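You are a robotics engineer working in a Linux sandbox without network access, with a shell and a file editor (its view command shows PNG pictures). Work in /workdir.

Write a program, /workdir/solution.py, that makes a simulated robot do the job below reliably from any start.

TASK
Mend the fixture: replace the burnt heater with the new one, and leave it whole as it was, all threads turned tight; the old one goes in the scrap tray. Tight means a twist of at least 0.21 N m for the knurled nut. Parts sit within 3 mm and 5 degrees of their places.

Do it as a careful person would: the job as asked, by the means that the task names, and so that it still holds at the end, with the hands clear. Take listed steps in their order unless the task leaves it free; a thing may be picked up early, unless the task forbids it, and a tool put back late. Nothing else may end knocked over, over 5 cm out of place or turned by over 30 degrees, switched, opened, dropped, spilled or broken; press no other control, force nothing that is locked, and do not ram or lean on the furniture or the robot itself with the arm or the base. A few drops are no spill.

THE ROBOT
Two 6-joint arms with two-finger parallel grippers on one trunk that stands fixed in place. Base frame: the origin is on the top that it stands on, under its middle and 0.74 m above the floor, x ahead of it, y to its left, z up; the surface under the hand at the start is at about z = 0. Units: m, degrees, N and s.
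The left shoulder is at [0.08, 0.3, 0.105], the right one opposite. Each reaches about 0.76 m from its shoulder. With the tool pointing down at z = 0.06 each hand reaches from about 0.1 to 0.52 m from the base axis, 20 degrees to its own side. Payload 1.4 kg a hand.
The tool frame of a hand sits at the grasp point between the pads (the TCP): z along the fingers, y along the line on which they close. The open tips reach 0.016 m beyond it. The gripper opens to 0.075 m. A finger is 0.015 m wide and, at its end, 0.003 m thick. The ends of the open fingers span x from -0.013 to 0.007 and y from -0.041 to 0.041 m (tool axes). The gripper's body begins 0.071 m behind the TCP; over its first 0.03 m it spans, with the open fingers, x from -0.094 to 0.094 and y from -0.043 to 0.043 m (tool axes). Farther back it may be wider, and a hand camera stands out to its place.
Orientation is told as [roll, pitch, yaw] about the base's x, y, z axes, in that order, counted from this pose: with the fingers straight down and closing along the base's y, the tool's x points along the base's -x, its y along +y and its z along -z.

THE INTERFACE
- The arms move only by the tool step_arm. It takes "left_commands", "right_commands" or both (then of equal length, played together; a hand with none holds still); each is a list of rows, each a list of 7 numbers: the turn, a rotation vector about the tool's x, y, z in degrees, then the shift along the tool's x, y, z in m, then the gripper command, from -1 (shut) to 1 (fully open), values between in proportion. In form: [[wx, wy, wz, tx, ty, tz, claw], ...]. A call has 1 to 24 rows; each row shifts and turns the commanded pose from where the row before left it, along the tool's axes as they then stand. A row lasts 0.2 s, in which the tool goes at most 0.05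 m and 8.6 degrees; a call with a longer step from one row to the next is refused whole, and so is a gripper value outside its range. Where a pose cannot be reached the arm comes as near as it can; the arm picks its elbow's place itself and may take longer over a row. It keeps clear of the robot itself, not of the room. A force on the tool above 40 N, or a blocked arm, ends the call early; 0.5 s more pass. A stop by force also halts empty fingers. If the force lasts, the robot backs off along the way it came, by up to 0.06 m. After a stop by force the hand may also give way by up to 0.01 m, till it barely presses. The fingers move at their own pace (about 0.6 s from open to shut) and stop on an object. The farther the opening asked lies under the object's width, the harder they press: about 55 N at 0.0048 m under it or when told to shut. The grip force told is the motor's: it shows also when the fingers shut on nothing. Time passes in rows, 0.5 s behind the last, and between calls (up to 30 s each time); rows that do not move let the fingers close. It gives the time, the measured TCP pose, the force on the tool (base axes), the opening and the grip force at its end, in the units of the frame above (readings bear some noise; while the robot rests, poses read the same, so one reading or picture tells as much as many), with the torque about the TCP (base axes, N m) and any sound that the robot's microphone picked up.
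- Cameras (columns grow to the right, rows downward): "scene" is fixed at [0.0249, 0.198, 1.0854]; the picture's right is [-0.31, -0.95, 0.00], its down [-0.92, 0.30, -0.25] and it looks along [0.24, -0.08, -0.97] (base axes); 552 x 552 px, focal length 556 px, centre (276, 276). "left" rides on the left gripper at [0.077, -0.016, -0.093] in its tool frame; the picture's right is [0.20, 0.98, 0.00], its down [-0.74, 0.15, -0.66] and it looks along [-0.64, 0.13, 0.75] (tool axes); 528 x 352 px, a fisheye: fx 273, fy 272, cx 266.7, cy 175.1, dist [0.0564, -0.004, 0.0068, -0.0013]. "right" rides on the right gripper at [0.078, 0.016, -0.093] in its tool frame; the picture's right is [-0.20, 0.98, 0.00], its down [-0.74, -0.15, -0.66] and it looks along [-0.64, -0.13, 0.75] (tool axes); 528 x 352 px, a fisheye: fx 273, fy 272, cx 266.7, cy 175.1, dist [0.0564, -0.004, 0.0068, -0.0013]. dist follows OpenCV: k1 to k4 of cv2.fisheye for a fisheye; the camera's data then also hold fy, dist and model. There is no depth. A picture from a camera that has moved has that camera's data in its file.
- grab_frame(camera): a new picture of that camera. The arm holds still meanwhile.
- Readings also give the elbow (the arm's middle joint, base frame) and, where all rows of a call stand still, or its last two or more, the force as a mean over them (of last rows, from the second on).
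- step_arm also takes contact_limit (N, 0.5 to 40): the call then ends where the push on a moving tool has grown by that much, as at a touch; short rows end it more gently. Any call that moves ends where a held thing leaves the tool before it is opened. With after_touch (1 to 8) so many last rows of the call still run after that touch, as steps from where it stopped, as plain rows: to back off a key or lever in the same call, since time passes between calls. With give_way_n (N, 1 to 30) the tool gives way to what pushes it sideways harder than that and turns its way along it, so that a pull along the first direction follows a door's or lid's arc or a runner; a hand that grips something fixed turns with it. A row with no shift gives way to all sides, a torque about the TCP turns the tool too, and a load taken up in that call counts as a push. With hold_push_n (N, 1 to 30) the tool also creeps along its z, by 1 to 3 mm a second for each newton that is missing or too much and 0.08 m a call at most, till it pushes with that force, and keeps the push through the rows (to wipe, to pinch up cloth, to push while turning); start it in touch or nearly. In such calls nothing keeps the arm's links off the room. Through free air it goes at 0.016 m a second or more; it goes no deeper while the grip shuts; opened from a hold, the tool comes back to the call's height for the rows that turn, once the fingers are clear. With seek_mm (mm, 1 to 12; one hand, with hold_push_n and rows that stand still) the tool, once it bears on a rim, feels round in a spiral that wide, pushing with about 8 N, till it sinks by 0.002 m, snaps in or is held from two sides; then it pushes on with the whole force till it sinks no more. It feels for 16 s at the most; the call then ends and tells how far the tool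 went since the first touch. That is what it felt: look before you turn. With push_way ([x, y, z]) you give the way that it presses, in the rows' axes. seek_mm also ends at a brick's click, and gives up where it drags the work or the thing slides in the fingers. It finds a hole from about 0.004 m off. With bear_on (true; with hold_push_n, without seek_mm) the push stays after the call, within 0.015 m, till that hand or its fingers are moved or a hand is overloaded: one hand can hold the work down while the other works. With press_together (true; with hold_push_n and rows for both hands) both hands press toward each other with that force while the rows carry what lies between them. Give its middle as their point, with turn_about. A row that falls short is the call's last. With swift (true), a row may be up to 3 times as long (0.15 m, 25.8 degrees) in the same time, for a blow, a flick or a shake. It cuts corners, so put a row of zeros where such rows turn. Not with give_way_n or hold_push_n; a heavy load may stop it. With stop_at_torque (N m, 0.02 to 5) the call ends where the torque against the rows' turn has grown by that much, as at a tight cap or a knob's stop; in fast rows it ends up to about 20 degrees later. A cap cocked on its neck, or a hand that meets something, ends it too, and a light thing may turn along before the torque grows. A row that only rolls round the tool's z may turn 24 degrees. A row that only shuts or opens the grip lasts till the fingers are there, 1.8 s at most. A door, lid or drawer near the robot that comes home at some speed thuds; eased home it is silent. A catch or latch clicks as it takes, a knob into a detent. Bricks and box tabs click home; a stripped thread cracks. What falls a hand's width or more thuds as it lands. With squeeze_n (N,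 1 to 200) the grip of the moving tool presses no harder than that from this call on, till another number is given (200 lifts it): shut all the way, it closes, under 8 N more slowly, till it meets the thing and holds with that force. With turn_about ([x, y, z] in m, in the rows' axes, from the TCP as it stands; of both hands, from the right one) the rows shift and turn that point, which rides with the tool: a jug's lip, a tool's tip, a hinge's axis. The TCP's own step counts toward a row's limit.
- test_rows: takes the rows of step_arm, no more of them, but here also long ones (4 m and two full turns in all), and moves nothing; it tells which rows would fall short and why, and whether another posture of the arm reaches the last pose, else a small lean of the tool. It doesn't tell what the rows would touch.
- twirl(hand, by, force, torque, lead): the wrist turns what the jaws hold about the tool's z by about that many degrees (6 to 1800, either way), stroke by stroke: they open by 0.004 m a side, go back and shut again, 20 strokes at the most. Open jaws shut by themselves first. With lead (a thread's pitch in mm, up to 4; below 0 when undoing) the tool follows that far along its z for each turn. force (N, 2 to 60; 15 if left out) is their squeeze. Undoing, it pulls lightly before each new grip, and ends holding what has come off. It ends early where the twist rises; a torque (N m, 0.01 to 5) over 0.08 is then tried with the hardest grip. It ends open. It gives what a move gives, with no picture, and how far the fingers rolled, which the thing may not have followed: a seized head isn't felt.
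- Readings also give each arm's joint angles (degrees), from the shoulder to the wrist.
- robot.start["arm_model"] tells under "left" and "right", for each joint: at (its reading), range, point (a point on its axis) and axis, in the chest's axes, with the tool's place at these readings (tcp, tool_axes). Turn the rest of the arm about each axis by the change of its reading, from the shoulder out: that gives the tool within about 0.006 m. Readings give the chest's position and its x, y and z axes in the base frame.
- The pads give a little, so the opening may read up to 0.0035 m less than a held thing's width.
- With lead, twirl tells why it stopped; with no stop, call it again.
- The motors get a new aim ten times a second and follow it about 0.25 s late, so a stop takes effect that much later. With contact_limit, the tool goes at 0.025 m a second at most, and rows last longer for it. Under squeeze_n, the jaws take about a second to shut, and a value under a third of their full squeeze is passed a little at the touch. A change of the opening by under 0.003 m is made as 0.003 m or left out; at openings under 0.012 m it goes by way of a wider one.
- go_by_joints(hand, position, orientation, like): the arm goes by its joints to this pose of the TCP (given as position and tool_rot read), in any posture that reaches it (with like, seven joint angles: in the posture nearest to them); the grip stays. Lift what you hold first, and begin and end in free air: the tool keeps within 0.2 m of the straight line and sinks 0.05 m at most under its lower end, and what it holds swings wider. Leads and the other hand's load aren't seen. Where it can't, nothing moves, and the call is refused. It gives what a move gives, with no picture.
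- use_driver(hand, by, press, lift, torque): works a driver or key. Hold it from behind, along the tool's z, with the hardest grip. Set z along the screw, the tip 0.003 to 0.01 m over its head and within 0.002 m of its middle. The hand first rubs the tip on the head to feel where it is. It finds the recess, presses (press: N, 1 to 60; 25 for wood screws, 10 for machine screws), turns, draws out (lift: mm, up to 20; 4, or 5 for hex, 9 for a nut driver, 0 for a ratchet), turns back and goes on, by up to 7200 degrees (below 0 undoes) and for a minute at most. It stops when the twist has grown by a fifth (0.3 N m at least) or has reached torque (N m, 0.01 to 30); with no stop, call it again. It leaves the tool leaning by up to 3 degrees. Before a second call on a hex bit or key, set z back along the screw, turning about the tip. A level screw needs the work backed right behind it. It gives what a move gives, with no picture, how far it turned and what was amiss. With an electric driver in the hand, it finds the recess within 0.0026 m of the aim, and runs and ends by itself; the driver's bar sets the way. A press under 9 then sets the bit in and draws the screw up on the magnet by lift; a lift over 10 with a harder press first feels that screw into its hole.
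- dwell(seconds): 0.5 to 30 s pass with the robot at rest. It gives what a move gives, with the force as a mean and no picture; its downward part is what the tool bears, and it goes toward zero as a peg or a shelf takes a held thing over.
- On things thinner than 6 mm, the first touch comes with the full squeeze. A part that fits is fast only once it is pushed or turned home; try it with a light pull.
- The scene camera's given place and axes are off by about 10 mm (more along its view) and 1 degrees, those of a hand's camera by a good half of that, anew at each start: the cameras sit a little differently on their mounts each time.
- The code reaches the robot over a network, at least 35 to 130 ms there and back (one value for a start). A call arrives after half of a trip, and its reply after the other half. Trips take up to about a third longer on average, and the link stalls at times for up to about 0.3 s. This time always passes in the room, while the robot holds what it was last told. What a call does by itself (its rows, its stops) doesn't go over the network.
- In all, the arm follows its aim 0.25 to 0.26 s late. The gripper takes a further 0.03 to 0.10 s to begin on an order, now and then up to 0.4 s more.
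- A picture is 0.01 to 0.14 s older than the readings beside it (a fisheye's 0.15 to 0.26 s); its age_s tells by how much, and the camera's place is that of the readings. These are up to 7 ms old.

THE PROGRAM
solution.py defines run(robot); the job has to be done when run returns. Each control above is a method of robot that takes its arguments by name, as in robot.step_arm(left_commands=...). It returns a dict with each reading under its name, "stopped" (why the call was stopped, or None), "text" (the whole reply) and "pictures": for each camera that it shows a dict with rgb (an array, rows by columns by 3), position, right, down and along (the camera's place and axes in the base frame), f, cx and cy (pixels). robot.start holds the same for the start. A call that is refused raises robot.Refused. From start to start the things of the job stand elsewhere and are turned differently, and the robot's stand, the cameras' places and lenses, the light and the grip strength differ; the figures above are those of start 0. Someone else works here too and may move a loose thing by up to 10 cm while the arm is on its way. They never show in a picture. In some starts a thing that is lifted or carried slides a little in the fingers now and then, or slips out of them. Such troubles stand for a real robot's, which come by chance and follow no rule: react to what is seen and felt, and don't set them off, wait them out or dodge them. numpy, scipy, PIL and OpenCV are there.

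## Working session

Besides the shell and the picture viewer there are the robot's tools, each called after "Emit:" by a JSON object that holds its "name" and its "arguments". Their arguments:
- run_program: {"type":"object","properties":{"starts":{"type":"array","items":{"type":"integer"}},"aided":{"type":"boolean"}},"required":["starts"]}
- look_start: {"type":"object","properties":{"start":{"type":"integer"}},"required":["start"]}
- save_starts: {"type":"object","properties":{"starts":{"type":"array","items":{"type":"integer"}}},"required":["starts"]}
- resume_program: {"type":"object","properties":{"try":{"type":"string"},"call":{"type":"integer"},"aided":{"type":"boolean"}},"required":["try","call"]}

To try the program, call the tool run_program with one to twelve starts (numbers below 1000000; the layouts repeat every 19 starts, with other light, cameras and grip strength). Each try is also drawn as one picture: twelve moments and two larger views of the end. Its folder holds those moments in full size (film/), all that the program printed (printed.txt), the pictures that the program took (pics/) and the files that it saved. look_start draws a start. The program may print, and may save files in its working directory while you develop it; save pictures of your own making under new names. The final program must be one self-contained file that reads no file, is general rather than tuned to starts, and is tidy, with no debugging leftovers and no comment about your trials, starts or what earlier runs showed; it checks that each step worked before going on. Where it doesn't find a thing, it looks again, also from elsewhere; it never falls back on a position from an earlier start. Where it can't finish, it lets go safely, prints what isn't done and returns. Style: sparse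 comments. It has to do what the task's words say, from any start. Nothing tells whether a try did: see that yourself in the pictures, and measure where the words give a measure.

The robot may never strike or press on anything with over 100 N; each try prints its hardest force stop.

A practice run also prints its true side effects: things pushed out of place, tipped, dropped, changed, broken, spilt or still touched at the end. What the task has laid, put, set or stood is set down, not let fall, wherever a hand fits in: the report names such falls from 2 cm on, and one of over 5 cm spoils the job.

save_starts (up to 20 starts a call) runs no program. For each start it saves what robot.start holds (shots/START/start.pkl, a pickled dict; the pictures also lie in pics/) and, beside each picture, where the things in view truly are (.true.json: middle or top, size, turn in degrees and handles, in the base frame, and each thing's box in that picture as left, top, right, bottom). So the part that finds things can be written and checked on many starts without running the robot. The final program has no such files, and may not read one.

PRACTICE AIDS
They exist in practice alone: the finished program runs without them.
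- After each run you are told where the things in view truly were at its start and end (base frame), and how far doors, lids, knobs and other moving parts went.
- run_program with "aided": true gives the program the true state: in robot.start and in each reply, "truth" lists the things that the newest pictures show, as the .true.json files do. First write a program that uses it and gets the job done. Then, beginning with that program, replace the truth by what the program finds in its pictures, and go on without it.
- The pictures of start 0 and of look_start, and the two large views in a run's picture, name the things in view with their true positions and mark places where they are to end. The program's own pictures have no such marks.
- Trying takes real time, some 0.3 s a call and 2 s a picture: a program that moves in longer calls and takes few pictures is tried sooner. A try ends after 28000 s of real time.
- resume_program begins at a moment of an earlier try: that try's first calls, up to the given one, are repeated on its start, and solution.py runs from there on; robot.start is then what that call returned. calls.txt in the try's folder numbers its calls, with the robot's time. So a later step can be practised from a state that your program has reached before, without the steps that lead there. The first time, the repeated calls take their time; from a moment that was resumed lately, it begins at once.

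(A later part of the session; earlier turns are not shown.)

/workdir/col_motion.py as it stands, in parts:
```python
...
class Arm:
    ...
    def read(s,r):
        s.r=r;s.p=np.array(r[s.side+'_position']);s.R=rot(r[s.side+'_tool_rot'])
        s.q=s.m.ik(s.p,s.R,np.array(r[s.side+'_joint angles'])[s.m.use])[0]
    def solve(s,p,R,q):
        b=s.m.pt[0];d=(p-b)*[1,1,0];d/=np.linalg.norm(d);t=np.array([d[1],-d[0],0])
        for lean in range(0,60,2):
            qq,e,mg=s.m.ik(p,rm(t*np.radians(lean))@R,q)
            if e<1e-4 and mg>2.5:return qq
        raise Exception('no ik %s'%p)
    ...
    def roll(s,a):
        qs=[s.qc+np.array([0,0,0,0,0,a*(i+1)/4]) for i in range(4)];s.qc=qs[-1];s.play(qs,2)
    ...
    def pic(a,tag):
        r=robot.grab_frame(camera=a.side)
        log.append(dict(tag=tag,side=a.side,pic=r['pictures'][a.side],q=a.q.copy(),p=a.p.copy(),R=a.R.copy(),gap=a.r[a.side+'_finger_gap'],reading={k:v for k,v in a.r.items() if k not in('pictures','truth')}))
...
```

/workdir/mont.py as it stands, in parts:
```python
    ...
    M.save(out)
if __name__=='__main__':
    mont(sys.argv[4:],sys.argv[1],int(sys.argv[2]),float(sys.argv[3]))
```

View /workdir/v/a.png

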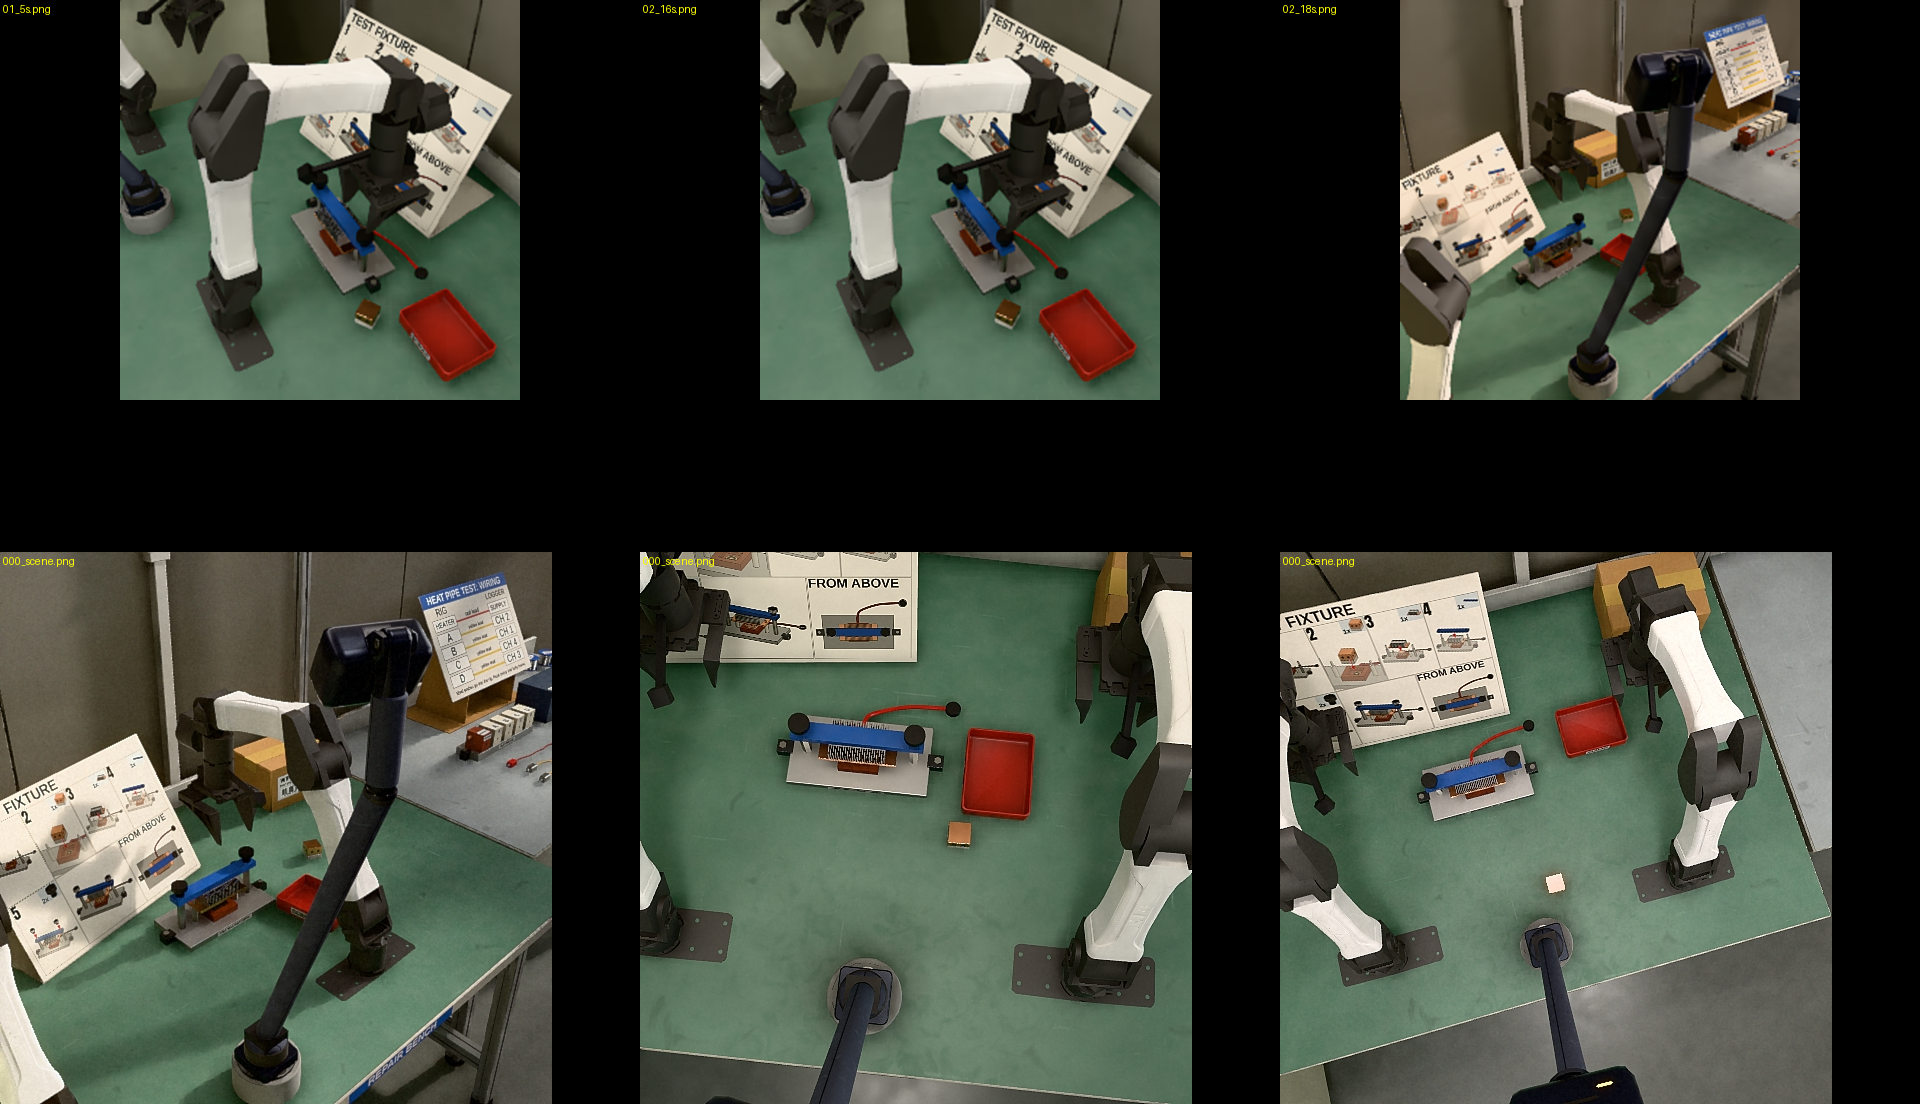

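```bash
cd /workdir
mkdir -p src; cat > src/geo.py <<'EOF'
import numpy as np
import cv2
from scipy.spatial.transform import Rotation

UP = np.array([0.0, 0.0, 1.0])


def turn(vector):
    return cv2.Rodrigues(np.asarray(vector, float))[0]


def turn_of(matrix):
    return Rotation.from_matrix(matrix).as_rotvec()


def pose(place=(0, 0, 0), axes=None, yaw=0.0):
    T = np.eye(4)
    T[:3, :3] = turn(UP * np.radians(yaw)) if axes is None else axes
    T[:3, 3] = place
    return T


def inv(T):
    return pose(-T[:3, :3].T @ T[:3, 3], T[:3, :3].T)


def apply(T, points):
    return np.asarray(points, float) @ T[:3, :3].T + T[:3, 3]


class Picture:
    def __init__(self, data):
        self.rgb = data["rgb"]
        self.pose = pose(data["position"], Rotation.from_matrix(np.c_[data["right"], data["down"], data["along"]]).as_matrix())
        self.focal = np.array([data["f"], data.get("fy", data["f"])])
        self.centre = np.array([data["cx"], data["cy"]]) - 0.5
        self.dist = data["dist"] if data.get("model") == "fisheye" else None
        self.size = np.array(self.rgb.shape[1::-1])
        self.tone = cv2.GaussianBlur(np.log(self.rgb.astype(np.float32) + 24), (0, 0), 0.6)

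    def _bend(self, angle):
        a = angle * angle
        k = self.dist
        return angle * (1 + a * (k[0] + a * (k[1] + a * (k[2] + a * k[3]))))

    def project(self, points):
        xy, z = points[..., :2], points[..., 2:]
        if self.dist is None:
            return xy / np.maximum(z, 1e-3) * self.focal + self.centre
        r = np.sqrt((xy * xy).sum(-1, keepdims=True)) + 1e-12
        return xy / r * self._bend(np.minimum(np.arctan2(r, z), 1.6)) * self.focal + self.centre

    def rays(self, pixels):
        xy = (np.asarray(pixels, float) - self.centre) / self.focal
        if self.dist is None:
            v = np.concatenate([xy, np.ones_like(xy[..., :1])], -1)
            return v / np.linalg.norm(v, axis=-1, keepdims=True)
        r = np.linalg.norm(xy, axis=-1, keepdims=True) + 1e-12
        table = np.linspace(0, 1.5, 600)
        angle = np.interp(r, self._bend(table), table)
        return np.concatenate([xy / r * np.sin(angle), np.cos(angle)], -1)

    def inside(self, pixels, margin=3):
        return ((pixels > margin) & (pixels < self.size - 1 - margin)).all(-1)

    def sample(self, image, pixels):
        p = pixels.astype(np.float32)
        return cv2.remap(image, p[..., 0], p[..., 1], cv2.INTER_LINEAR, borderMode=cv2.BORDER_REPLICATE)


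class Prism:
    def __init__(self, outline, low, high, smooth=False, solid=True, edges="tbs", step=0.0015):
        o = np.asarray(outline, float)
        side = np.roll(o, -1, 0) - o
        out = np.c_[side[:, 1], -side[:, 0], np.zeros(len(o))] / np.linalg.norm(side, axis=1)[:, None]
        self.solid = solid
        self.normals = np.r_[out, [UP, -UP]]
        self.offsets = np.r_[(out[:, :2] * o).sum(1), high, -low]
        self.lines = []
        for i in range(len(o)):
            a, b = o[i], o[i] + side[i]
            if "t" in edges:
                self.lines.append(([*a, high], [*b, high], UP, out[i] if solid else UP, False))
            if "b" in edges:
                self.lines.append(([*a, low], [*b, low], -UP, out[i] if solid else -UP, False))
            if "s" in edges:
                self.lines.append(([*a, low], [*a, high], out[i - 1], out[i], smooth))

    def depth(self, origin, rays, grow=-0.0002):
        along = rays @ self.normals.T
        room = self.offsets + grow - self.normals @ origin
        t = room / np.where(np.abs(along) < 1e-12, 1e-12, along)
        enter = np.where(along < 0, t, 0).max(1)
        leave = np.where(along >= 0, t, np.inf).min(1)
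        return np.where(enter < leave, enter, np.inf)


def box(x, y, length, width, low, high, **kw):
    corners = np.array([[-1, -1], [1, -1], [1, 1], [-1, 1]]) * [length / 2, width / 2] + [x, y]
    return Prism(corners, low, high, **kw)


def rod(x, y, diameter, low, high, sides=24, phase=0.0, **kw):
    a = np.radians(np.arange(sides) * 360 / sides + phase)
    return Prism(np.c_[np.cos(a), np.sin(a)] * diameter / 2 * (1.004 if sides > 8 else 1) + [x, y], low, high, smooth=sides > 8, **kw)


class Shape:
    def __init__(self, prisms, step=0.0015):
        self.solids = [p for p in prisms if p.solid]
        rows = []
        for k, p in enumerate(prisms):
            for a, b, n1, n2, smooth in p.lines:
                a, b = np.array(a), np.array(b)
                length = np.linalg.norm(b - a)
                n = max(1, round(length / step))
                rows += [np.r_[a + (b - a) * (i + 0.5) / n, (b - a) / n, n1, n2, smooth, k] for i in range(n)]
        rows = np.array(rows)
        self.points, self.steps, self.n1, self.n2 = np.split(rows[:, :12], 4, 1)
        self.smooth = rows[:, 12] > 0
        self.owner = rows[:, 13].astype(int)

    def depth(self, view, rays, grow=-0.0002):
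        back = inv(view)
        local = rays @ view[:3, :3]
        return np.min([s.depth(back[:3, 3], local, grow) for s in self.solids], 0)

    def seen(self, picture, view, others=()):
        """Indices of the edge points that show; view is the pose in the camera's frame."""
        sight = inv(view)[:3, 3] - self.points
        f1, f2 = (sight * self.n1).sum(1) > 0, (sight * self.n2).sum(1) > 0
        points = apply(view, self.points)
        keep = np.where(self.smooth, f1 != f2, f1 | f2) & (points[:, 2] > 0.01)
        index = np.flatnonzero(keep & picture.inside(picture.project(points)))
        for shape, where, grow in [(self, view, -0.0002), *others]:
            if len(index):
                index = index[shape.depth(where, points[index], grow) > 1]
        return index
EOF
cat > dev.py <<'EOF'
import sys;sys.path.insert(0,'src')
from geo import *
import pickle
from PIL import Image
np.set_printoptions(linewidth=200,suppress=True,precision=4)
def draw(pic,items,scale=3,crop=None):
    im=cv2.resize(pic.rgb,None,fx=scale,fy=scale,interpolation=cv2.INTER_CUBIC)
    for px,col in items:
        for u,v in (px+.5)*scale-.5:
            cv2.circle(im,(int(round(u*4)),int(round(v*4))),4,col,-1,shift=2)
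    if crop: im=im[crop[1]*scale:crop[3]*scale,crop[0]*scale:crop[2]*scale]
    return im
def sheet(ims,out,cols=3):
    h=max(i.shape[0] for i in ims);w=max(i.shape[1] for i in ims)
    M=np.zeros((h*((len(ims)+cols-1)//cols),w*cols,3),np.uint8)
    for k,i in enumerate(ims): M[h*(k//cols):h*(k//cols)+i.shape[0],w*(k%cols):w*(k%cols)+i.shape[1]]=i
    Image.fromarray(M).save(out)
EOF
python3 -c "
from dev import *
D=pickle.load(open('runs/006_start0/log.pkl','rb'))
L=[l for l in D['log'] if l['tag'] in('view','roll')]
F=pose([.35,.15,0],yaw=-90)
S=Shape([box(0,0,.188,.026,.073,.085),rod(.08,0,.03,.099,.109),rod(-.08,0,.03,.099,.109),box(0,0,.21,.11,0,.01),box(0,0,.112,.054,.046,.05)],.003)
ims=[]
for l in L:
    p=Picture(l['pic']);V=inv(p.pose)@F
    ims.append(draw(p,[(p.project(apply(V,S.points[S.seen(p,V)])),(255,255,0))],1))
sheet(ims[:1]+ims[2:3]+ims[4:5]+ims[7:8]+ims[9:17],'v/a.png',3)
"
```

```text
(no output)
```

View /workdir/v/a.png

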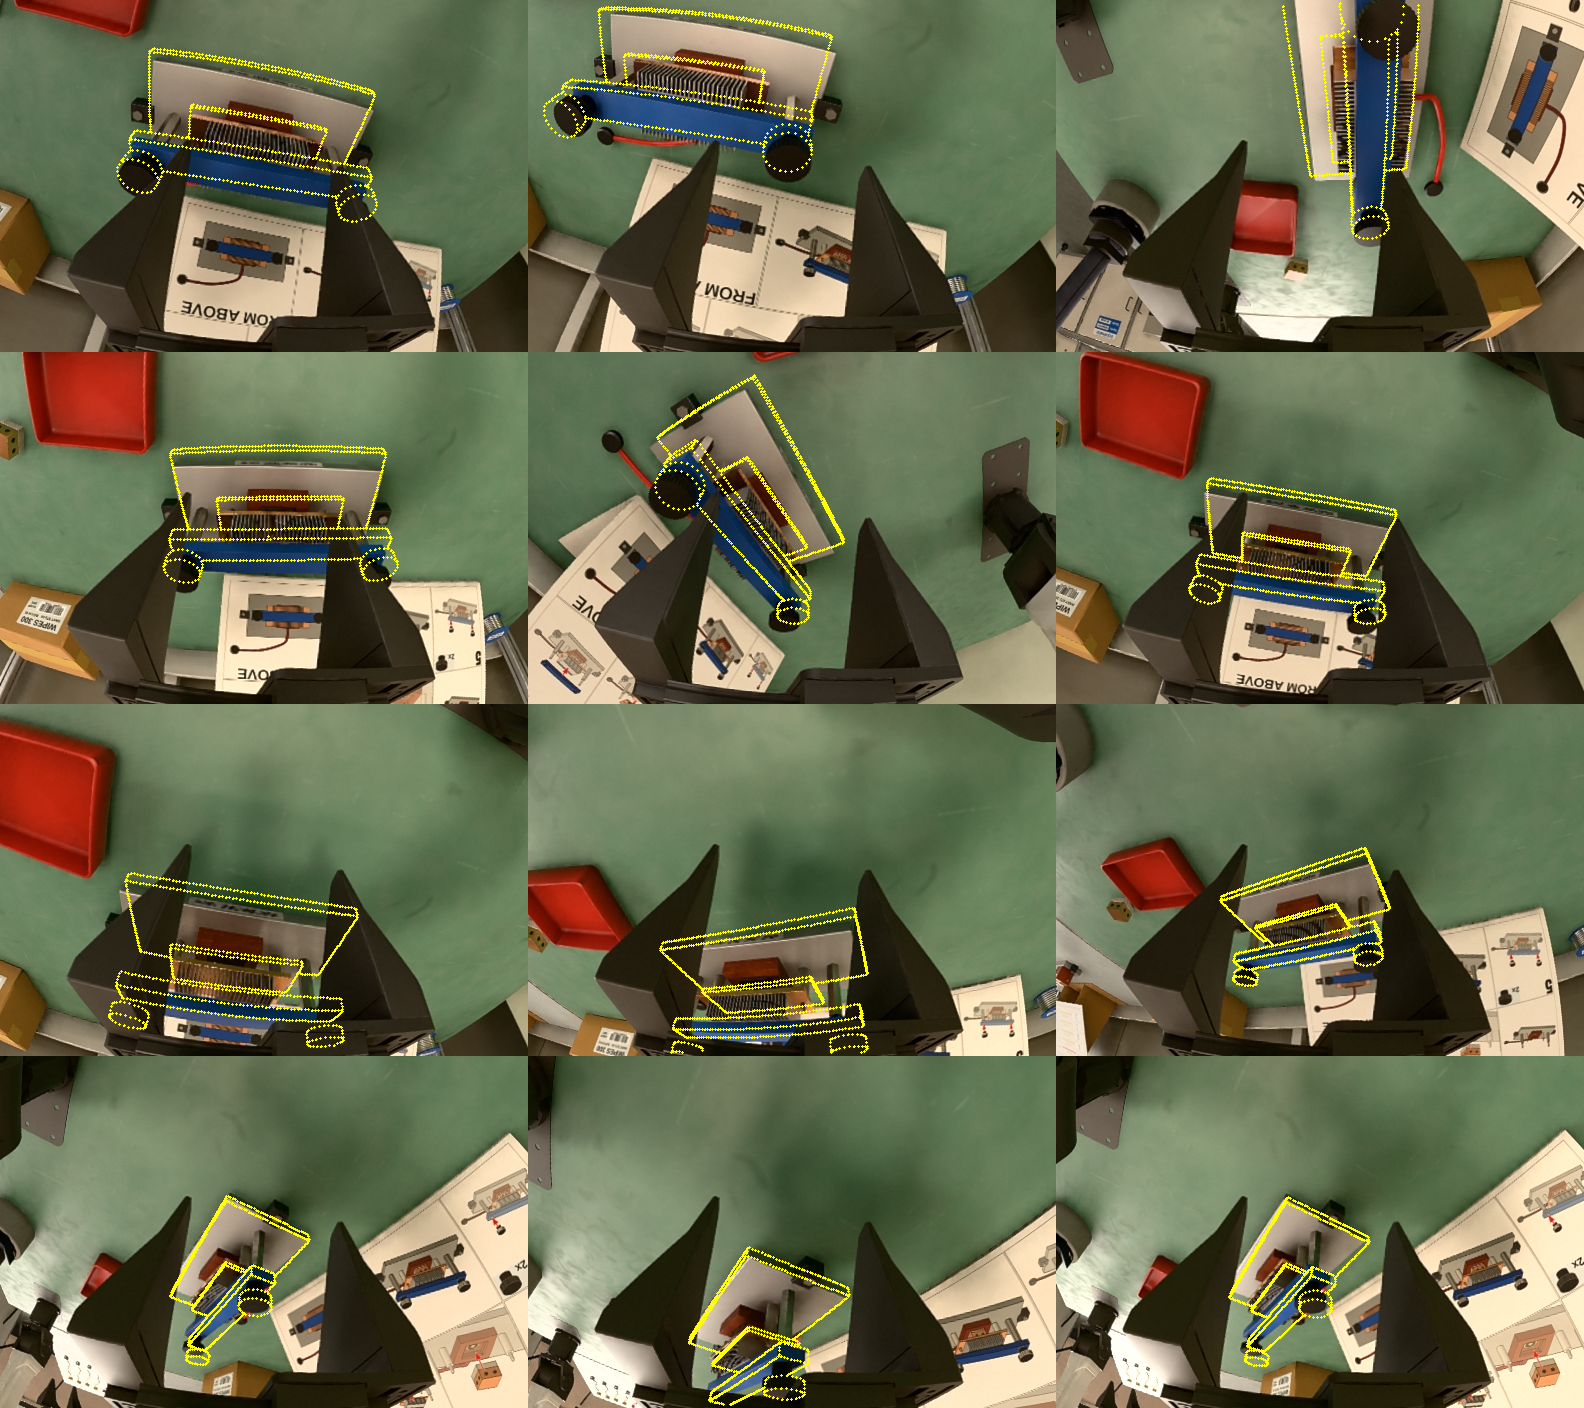

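```bash
cd /workdir; python3 -c "
from dev import *
D=pickle.load(open('runs/006_start5/log.pkl','rb'))
L=[l for l in D['log'] if l['tag']=='fingers']
print([l['gap'] for l in L])
ims=[]
for l in [L[i] for i in (0,2,4,5,7,9)]:
    p=Picture(l['pic']);p.rgb=(255*(p.rgb/255.)**.6).astype(np.uint8)
    im=draw(p,[],2,(10,100,490,352))
    for x in range(20,490,20): cv2.putText(im,str(x),((x-10)*2-8,10),0,.3,(255,255,0));cv2.line(im,((x-10)*2,12),((x-10)*2,18),(255,255,0))
    for y in range(120,352,20): cv2.putText(im,str(y),(0,(y-100)*2+3),0,.3,(255,255,0))
    ims.append(im)
sheet([ims[i] for i in (0,3,1,4,2,5)],'v/a.png',2)
"
```

```text
[0.075, 0.055, 0.03, 0.015, 0.0, 0.075, 0.055, 0.03, 0.015, 0.0]
```

View /workdir/v/a.png

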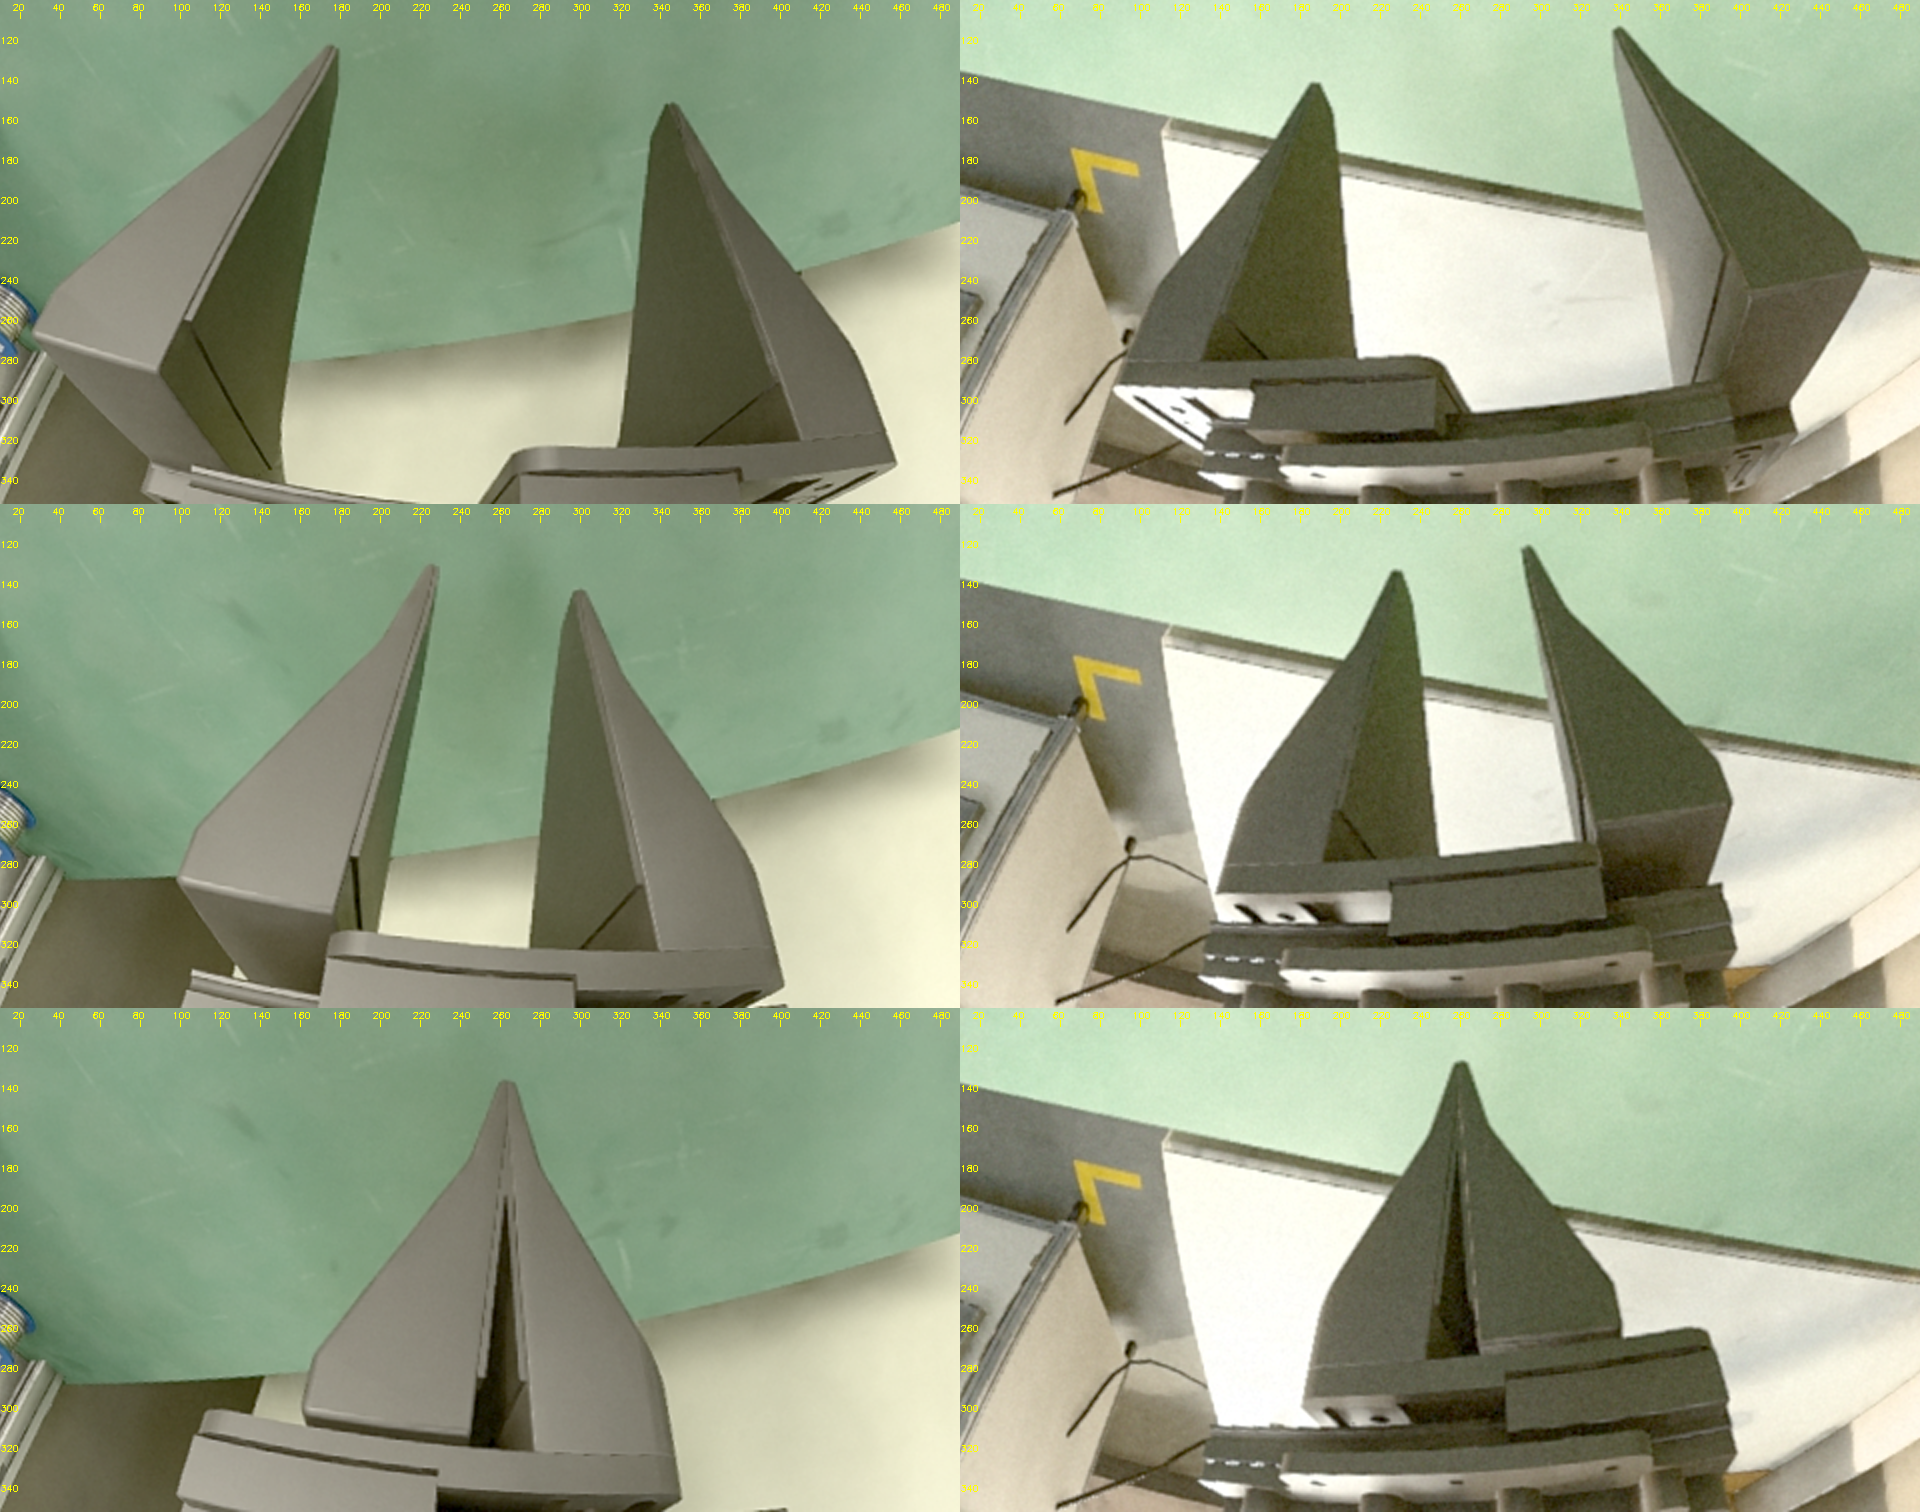

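```bash
cd /workdir; python3 -c "
from dev import *
D=pickle.load(open('runs/006_start5/log.pkl','rb'))
L=[l for l in D['log'] if l['tag']=='fingers']
p=Picture(L[0]['pic']);M=inv(pose(L[0]['p'],L[0]['R']))@p.pose;print(M)
pts={'Ltip':(-1,{75:(173,124),30:(224.5,131),0:(260,137.5)}),'Lk1':(-1,{75:(141,159),30:(202,166),0:(244.5,176)}),'Lk2':(-1,{75:(36,246),30:(107.5,262),0:(167,276)}),
'Lbo':(-1,{75:(26.5,268),30:(98.5,287),0:(161.5,302)}),'Lbi':(-1,{75:(90,287),30:(177.5,304),0:(244,313.5)}),'Lfk':(-1,{75:(179,146),30:(228,154)}),
'Rtip':(1,{75:(348.5,152),30:(302.5,144),0:(267,137.5)}),'Rk1':(1,{75:(373.5,193),30:(321.5,184),0:(281.5,179)}),'Rk2':(1,{75:(437.5,274),30:(386,279),0:(338,279)}),'Rfk':(1,{75:(336,168.5),30:(290.5,162)}),
'Rcar':(1,{75:(268,325),30:(177,315),0:(113,301)}),'Rcaro':(1,{75:(458,332),30:(402,341),0:(351,345)}),'Lpad':(-1,{75:(105,260),30:(187,276),0:(252,285)}),'Rpad':(1,{75:(400,291),30:(331,290),0:(272,287)})}
for k,(s,o) in pts.items():
    A=np.zeros((3,3));b=np.zeros(3)
    for g,px in o.items():
        d=M[:3,:3]@p.rays(px);c=M[:3,3]-[0,s*g/2000,0];P=np.eye(3)-np.outer(d,d);A+=P;b+=P@c
    x=np.linalg.solve(A,b);print(k,x*1000,[p.project(apply(inv(M),x+[0,s*g/2000,0]))-px for g,px in o.items()])
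"
```

```text
[[ 0.2024 -0.738  -0.6437  0.0781]
 [ 0.9793  0.1517  0.134  -0.015 ]
 [-0.0013 -0.6575  0.7534 -0.093 ]
 [ 0.      0.      0.      1.    ]]
Ltip [14.8931 -4.6365  4.5724] [array([-0.1376, -0.353 ]), array([0.3601, 0.5604]), array([-0.227 , -0.2052])]
Lk1 [ 14.8724  -9.6713 -20.7488] [array([-0.203 , -0.5072]), array([0.2186, 2.0141]), array([-0.0235, -1.4902])]
Lk2 [ 15.874  -26.8279 -62.9673] [array([-0.544 , -0.8149]), array([1.2712, 1.8254]), array([-0.7371, -0.9842])]
Lbo [ 14.8112 -27.0141 -69.4684] [array([-1.0023, -0.5527]), array([2.1797, 1.6135]), array([-1.2058, -1.0676])]
Lbi [ 14.8817  -7.4757 -69.723 ] [array([-0.7195, -0.2744]), array([1.6266, 0.9639]), array([-0.9454, -0.6868])]
Lfk [ 3.1422 -1.9196  4.9676] [array([-0.0349,  0.2132]), array([ 0.0358, -0.213 ])]
Rtip [15.8754 -1.4547  3.8998] [array([0.3444, 0.4258]), array([-0.9169, -0.4699]), array([0.5735, 0.0263])]
Rk1 [ 15.2994   3.7177 -20.4017] [array([ 0.1932, -0.3102]), array([-0.4361,  0.6685]), array([ 0.2417, -0.3479])]
Rk2 [ 15.244   18.6737 -57.8642] [array([1.0469, 3.3358]), array([-1.9336, -1.2945]), array([ 1.0323, -2.6131])]
Rfk [ 4.5917 -3.3188  4.88  ] [array([-0.0819,  0.5637]), array([ 0.0825, -0.5867])]
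Rcar [ 12.934  -38.3404 -71.4953] [array([ 1.0484, -0.6568]), array([-2.2735, -0.8431]), array([1.123 , 1.4842])]
Rcaro [ 14.669   19.3246 -77.2055] [array([0.4614, 0.2172]), array([-1.0199, -0.2003]), array([ 0.5693, -0.057 ])]
Lpad [ 15.6835  -6.0844 -62.2569] [array([-1.4262,  0.4152]), array([2.9105, 0.503 ]), array([-1.575 , -0.9472])]
Rpad [ 17.1503  -0.7558 -63.2235] [array([ 0.5807, -0.2533]), array([-1.3734,  0.3002]), array([ 0.7863, -0.0211])]
```

```bash
cd /workdir; python3 - <<'EOF'
s=open('src/geo.py').read()
s=s.replace('''        self.tone = cv2.GaussianBlur(np.log(self.rgb.astype(np.float32) + 24), (0, 0), 0.6)
''','''        self.soft = cv2.GaussianBlur(self.rgb.astype(np.float32), (0, 0), 0.5)
        self.slope = [cv2.Scharr(self.soft, -1, *d) / 32 for d in ((1, 0), (0, 1))]
        self.level = cv2.GaussianBlur(self.soft.mean(2), (0, 0), 2) + 30
''')
s+='''

def outline(picture, points, steps):
    """Pixels, normals and weights of edge points given in the camera's frame."""
    pixels = picture.project(points)
    way = picture.project(points + steps) - pixels
    length = np.linalg.norm(way, axis=-1) + 1e-9
    return pixels, way[..., ::-1] * [1, -1] / length[..., None], np.minimum(length, 4) / 4


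def edges_near(picture, pixels, normals, reach):
    """Offsets and strengths (0 to 1) of the best few edges across each point."""
    spots = pixels[:, None] + np.arange(-reach - 1, reach + 2)[:, None] * normals[:, None]
    gx, gy = (picture.sample(g, spots) for g in picture.slope)
    nx, ny = normals[:, 0, None, None], normals[:, 1, None, None]
    across = np.linalg.norm(gx * nx + gy * ny, axis=2)
    along = np.linalg.norm(gx * ny - gy * nx, axis=2)
    a, b, c = across[:, :-2], across[:, 1:-1], across[:, 2:]
    contrast = np.maximum(across - 1.5 * along - 1, 0)[:, 1:-1] / picture.sample(picture.level, spots)[:, 1:-1]
    strength = np.where((b >= a) & (b > c) & picture.inside(spots[:, 1:-1], 1), contrast**2 / (contrast**2 + 0.07**2), 0)
    offsets = np.arange(-reach, reach + 1) + np.clip((a - c) / np.minimum(2 * (a + c - 2 * b), -1e-6), -0.5, 0.5)
    best = np.argsort(-strength, 1)[:, :5]
    return np.take_along_axis(offsets, best, 1), np.take_along_axis(strength, best, 1)


def nudge(change):
    return pose(change[:3], turn(change[3:]))


def refine(picture, shape, view, slack, others=(), reaches=(8, 4, 2), guess=None):
    """Fits the shape's edges to the picture.

    slack is the covariance of a nudge in the shape's own frame. Returns the
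    view, the share of the outline found, its length and the information matrix.
    """
    back = inv(view if guess is None else guess)
    prior = np.linalg.inv(slack)
    for reach in reaches:
        index = shape.seen(picture, view, others)
        if len(index) < 12:
            return view, 0.0, 0.0, np.zeros((6, 6))
        local = shape.points[index]
        points = apply(view, local)
        pixels, normals, weight = outline(picture, points, shape.steps[index] @ view[:3, :3].T)
        offsets, strength = edges_near(picture, pixels, normals, reach)
        pull = np.stack([((picture.project(points + 1e-5 * axis) - pixels) * normals).sum(1) for axis in view[:3, :3].T], 1) / 1e-5
        J = np.c_[pull, np.cross(local, pull)]
        off = back @ view
        off = np.r_[off[:3, 3], turn_of(off[:3, :3])]
        change = np.zeros(6)
        for spread in np.geomspace(reach / 2, max(0.6, reach / 6), 6):
            miss = offsets - (J @ change)[:, None]
            match = strength * np.exp(-0.5 * (miss / spread) ** 2)
            share = match / (match.sum(1, keepdims=True) + 0.15) * weight[:, None] / (3 * spread**2)
            info = J.T @ (J * share.sum(1)[:, None])
            change = np.linalg.solve(info + prior, J.T @ (share * offsets).sum(1) - prior @ off)
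        view = view @ nudge(change)
    miss = offsets - (J @ change)[:, None]
    found = (strength * np.exp(-0.5 * miss**2)).max(1)
    return view, found @ weight / weight.sum(), weight.sum(), info


def slack_of(shift, tilt):
    return np.diag(np.r_[np.ones(3) * shift, np.radians(np.ones(3) * tilt)] ** 2)
'''
open('src/geo.py','w').write(s)
EOF
cat > fitfing.py <<'EOF'
from dev import *
from scipy.optimize import least_squares
from scipy.spatial import ConvexHull
import glob
# finger params (mm): near x fixed 7, tip z fixed 16
names=['tipo','tipfar','k1y','k1z','k2y','k2z','by','bz','bin','bfar','tipin']
P0=np.array([1.7,-4.5,6.7,-9,23.5,-50,24,-58,4.3,-26,0.])
def lines(P):
    t,tf,k1y,k1z,k2y,k2z,by,bz,bi,bf,ti=P
    return [((7,t,16),(7,k1y,k1z)),((7,k1y,k1z),(7,k2y,k2z)),((7,k2y,k2z),(7,by,bz)),((tf,ti,16),(bf,bi,bz)),((7,ti,16),(tf,ti,16)),((7,ti,16),(7,t,16)),((7,ti,16),(7,bi,bz))]
NS=[14,24,3,30,4,1,0]
def samples(P,gap):
    pts=[];st=[];ids=[]
    for s in(-1,1):
        for k,((a,b),n) in enumerate(zip(lines(P),NS)):
            a=np.array(a)/1000;b=np.array(b)/1000
            for i in range(n):
                f=(i+.5)/n*(.72 if k==3 else 1)
                pts.append((a+(b-a)*f+[0,gap/2,0])*[1,s,1]);st.append((b-a)/n*[1,s,1]);ids.append(k+(s>0)*10)
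    return np.array(pts),np.array(st),np.array(ids)
def vis(M,pts,ids):
    s=np.where(ids>=10,1,-1);k=ids%10
    return ~np.isin(k,(3,4))|((pts[:,1]-M[1,3])*s>0.004)
def NOM(side):
    s=1 if side=='left' else -1
    return pose([.0775,-.016*s,-.093],Rotation.from_matrix(np.c_[[.2035*s,.979,0],[-.738,.153*s,-.657],[-.643,.1335*s,.754]]).as_matrix())
if __name__=='__main__':
    sets=[]
    for d in sorted(glob.glob('runs/006_*')):
        D=pickle.load(open(d+'/log.pkl','rb'))
        for side in('left','right'):
            L=[l for l in D['log'] if l['tag']=='fingers' and l['side']==side]
            if side=='left' and d[-2:] in('13','t8'): continue
            sets.append((d,side,[(Picture(l['pic']),l['gap']) for l in L]))
    def score(side,pics,M,P,sig):
        t=0
        for pic,g in pics:
            pts,st,ids=samples(P,g);v=vis(M,pts,ids);V=inv(M)
            px,n,w=outline(pic,apply(V,pts[v]),st[v]@V[:3,:3].T)
            gx,gy=[pic.sample(x,px[None])[0] for x in pic.blur]
            t+=np.abs(gx*n[:,0]+gy*n[:,1]).mean()
        return t
    Ms=[]
    for d,side,pics in sets:
        for pic,g in pics:
            b=cv2.GaussianBlur(np.log(pic.soft.mean(2)+20),(0,0),3);pic.blur=[cv2.Scharr(b,-1,*k) for k in((1,0),(0,1))]
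        best=None
        pts,st,ids=samples(P0,.075)
        from scipy.optimize import minimize
        G=np.array(np.meshgrid(*[np.arange(-.016,.0161,.004)]*3)).reshape(3,-1).T
        sc=[score(side,pics[:3:2],pose(g)@NOM(side),P0,3) for g in G]
        r=minimize(lambda x:-score(side,pics,pose(x/1000)@NOM(side),P0,3),G[np.argmax(sc)]*1000+.01,method='Powell',options=dict(xtol=.05,maxiter=4))
        print(d,side,r.x,r.fun);Ms.append(pose(r.x/1000)@NOM(side))
    P=P0.copy()
    for it,reach in enumerate((5,4,3,2,2)):
        obs=[]
        for (d,side,pics),M in zip(sets,Ms):
            o=[]
            for pic,g in pics:
                pts,st,ids=samples(P,g);v=vis(M,pts,ids);V=inv(M)
                px,n,w=outline(pic,apply(V,pts[v]),st[v]@V[:3,:3].T)
                off,s=edges_near(pic,px,n,reach);o.append((pic,g,v,px+n*off[:,:1],n,s[:,0]*(s[:,0]>.5)))
            obs.append(o)
        def res(x):
            Pn=P+x[:len(P)];out=[];cache={}
            for k,(o,M) in enumerate(zip(obs,Ms)):
                c=x[len(P)+6*k:][:6]*[1e-3,1e-3,1e-3,.01745,.01745,.01745];Mn=M@nudge(c);V=inv(Mn)
                for pic,g,v,t,n,w in o:
                    if g not in cache: cache[g]=samples(Pn,g)[0]
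                    out.append(((pic.project(apply(V,cache[g][v]))-t)*n).sum(1)*w)
                out.append(np.degrees(turn_of(Mn[:3,:3]@NOM(sets[k][1])[:3,:3].T))*.5)
            return np.concatenate(out)
        r=least_squares(res,np.zeros(len(P)+6*len(Ms)),loss='soft_l1',f_scale=.4,max_nfev=8)
        P=P+r.x[:len(P)];Ms=[M@nudge(r.x[len(P)+6*k:][:6]*[1e-3,1e-3,1e-3,.01745,.01745,.01745]) for k,M in enumerate(Ms)]
        print(np.std(r.fun),np.median(abs(r.fun)),dict(zip(names,P.round(2).tolist())))
    ims=[]
    for (d,side,pics),M in zip(sets,Ms):
        print(d,side,(M[:3,3]-NOM(side)[:3,3])*1000,np.degrees(turn_of(M[:3,:3]@NOM(side)[:3,:3].T)))
        pic,g=pics[0];pts,st,ids=samples(P,g);v=vis(M,pts,ids)
        ims.append(draw(pic,[(pic.project(apply(inv(M),pts[v])),(255,0,0))],2,(10,100,490,352)))
    sheet(ims,'v/a.png',2)
    pickle.dump((P,{(d,s):M for (d,s,_),M in zip(sets,Ms)}),open('fing.pkl','wb'))
EOF
time python3 fitfing.py
```

```text
runs/006_start0 left [ 7.1844 -0.4478  0.9521] -9.456257581624659
runs/006_start0 right [10.7774  2.8105  1.7333] -19.473420833623532
runs/006_start13 right [-12.8021  -5.0966  13.6774] -14.01454311043768
runs/006_start5 left [23.4573  3.9208 15.9317] -5.6646965003823935
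runs/006_start5 right [-3.805   0.6624 -4.5086] -17.503057239622645
runs/006_start8 right [ 5.523  -2.5159 -8.8316] -13.88346039828097
1.4605309558124602 0.25808884646157615 {'tipo': 2.36, 'tipfar': -5.76, 'k1y': 7.08, 'k1z': -10.92, 'k2y': 23.11, 'k2z': -50.44, 'by': 24.89, 'bz': -82.67, 'bin': 9.11, 'bfar': -66.02, 'tipin': -0.22}
1.0519498882842797 0.18892016970500403 {'tipo': 2.29, 'tipfar': -6.34, 'k1y': 6.92, 'k1z': -10.44, 'k2y': 23.28, 'k2z': -50.38, 'by': 24.18, 'bz': -92.36, 'bin': 14.46, 'bfar': -113.68, 'tipin': -0.44}
0.8056633462944445 0.16930473703172616 {'tipo': 2.34, 'tipfar': -6.69, 'k1y': 6.95, 'k1z': -10.57, 'k2y': 23.37, 'k2z': -50.82, 'by': 23.23, 'bz': -98.8, 'bin': 15.66, 'bfar': -141.71, 'tipin': -0.4}
0.6746749726490244 0.15092219396600787 {'tipo': 2.37, 'tipfar': -6.95, 'k1y': 7.01, 'k1z': -10.73, 'k2y': 23.42, 'k2z': -51.07, 'by': 22.24, 'bz': -118.18, 'bin': 14.33, 'bfar': -154.39, 'tipin': -0.31}
0.6514090642188938 0.10001263663177955 {'tipo': 2.44, 'tipfar': -6.93, 'k1y': 7.11, 'k1z': -10.88, 'k2y': 22.96, 'k2z': -49.84, 'by': 22.1, 'bz': -150.9, 'bin': 10.77, 'bfar': -165.27, 'tipin': -0.17}
runs/006_start0 left [5.6285 0.2077 1.0428] [0.1504 0.5981 0.2034]
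runs/006_start0 right [10.789   2.1717  0.923 ] [ 0.0095 -0.0319 -0.4549]
runs/006_start13 right [-13.7093  -6.0075  12.6345] [-0.3352  0.6606 -0.4257]
runs/006_start5 left [ 9.624   3.2835 34.2027] [-0.2928 -0.4372 -0.1233]
runs/006_start5 right [-3.6789 -0.3794 -5.9447] [-0.5684  0.0164 -0.3296]
runs/006_start8 right [ 5.0111 -4.5961 -9.9979] [-0.5762  0.2413 -0.8338]
real	0m43.453s
user	0m42.840s
sys	0m0.532s
```

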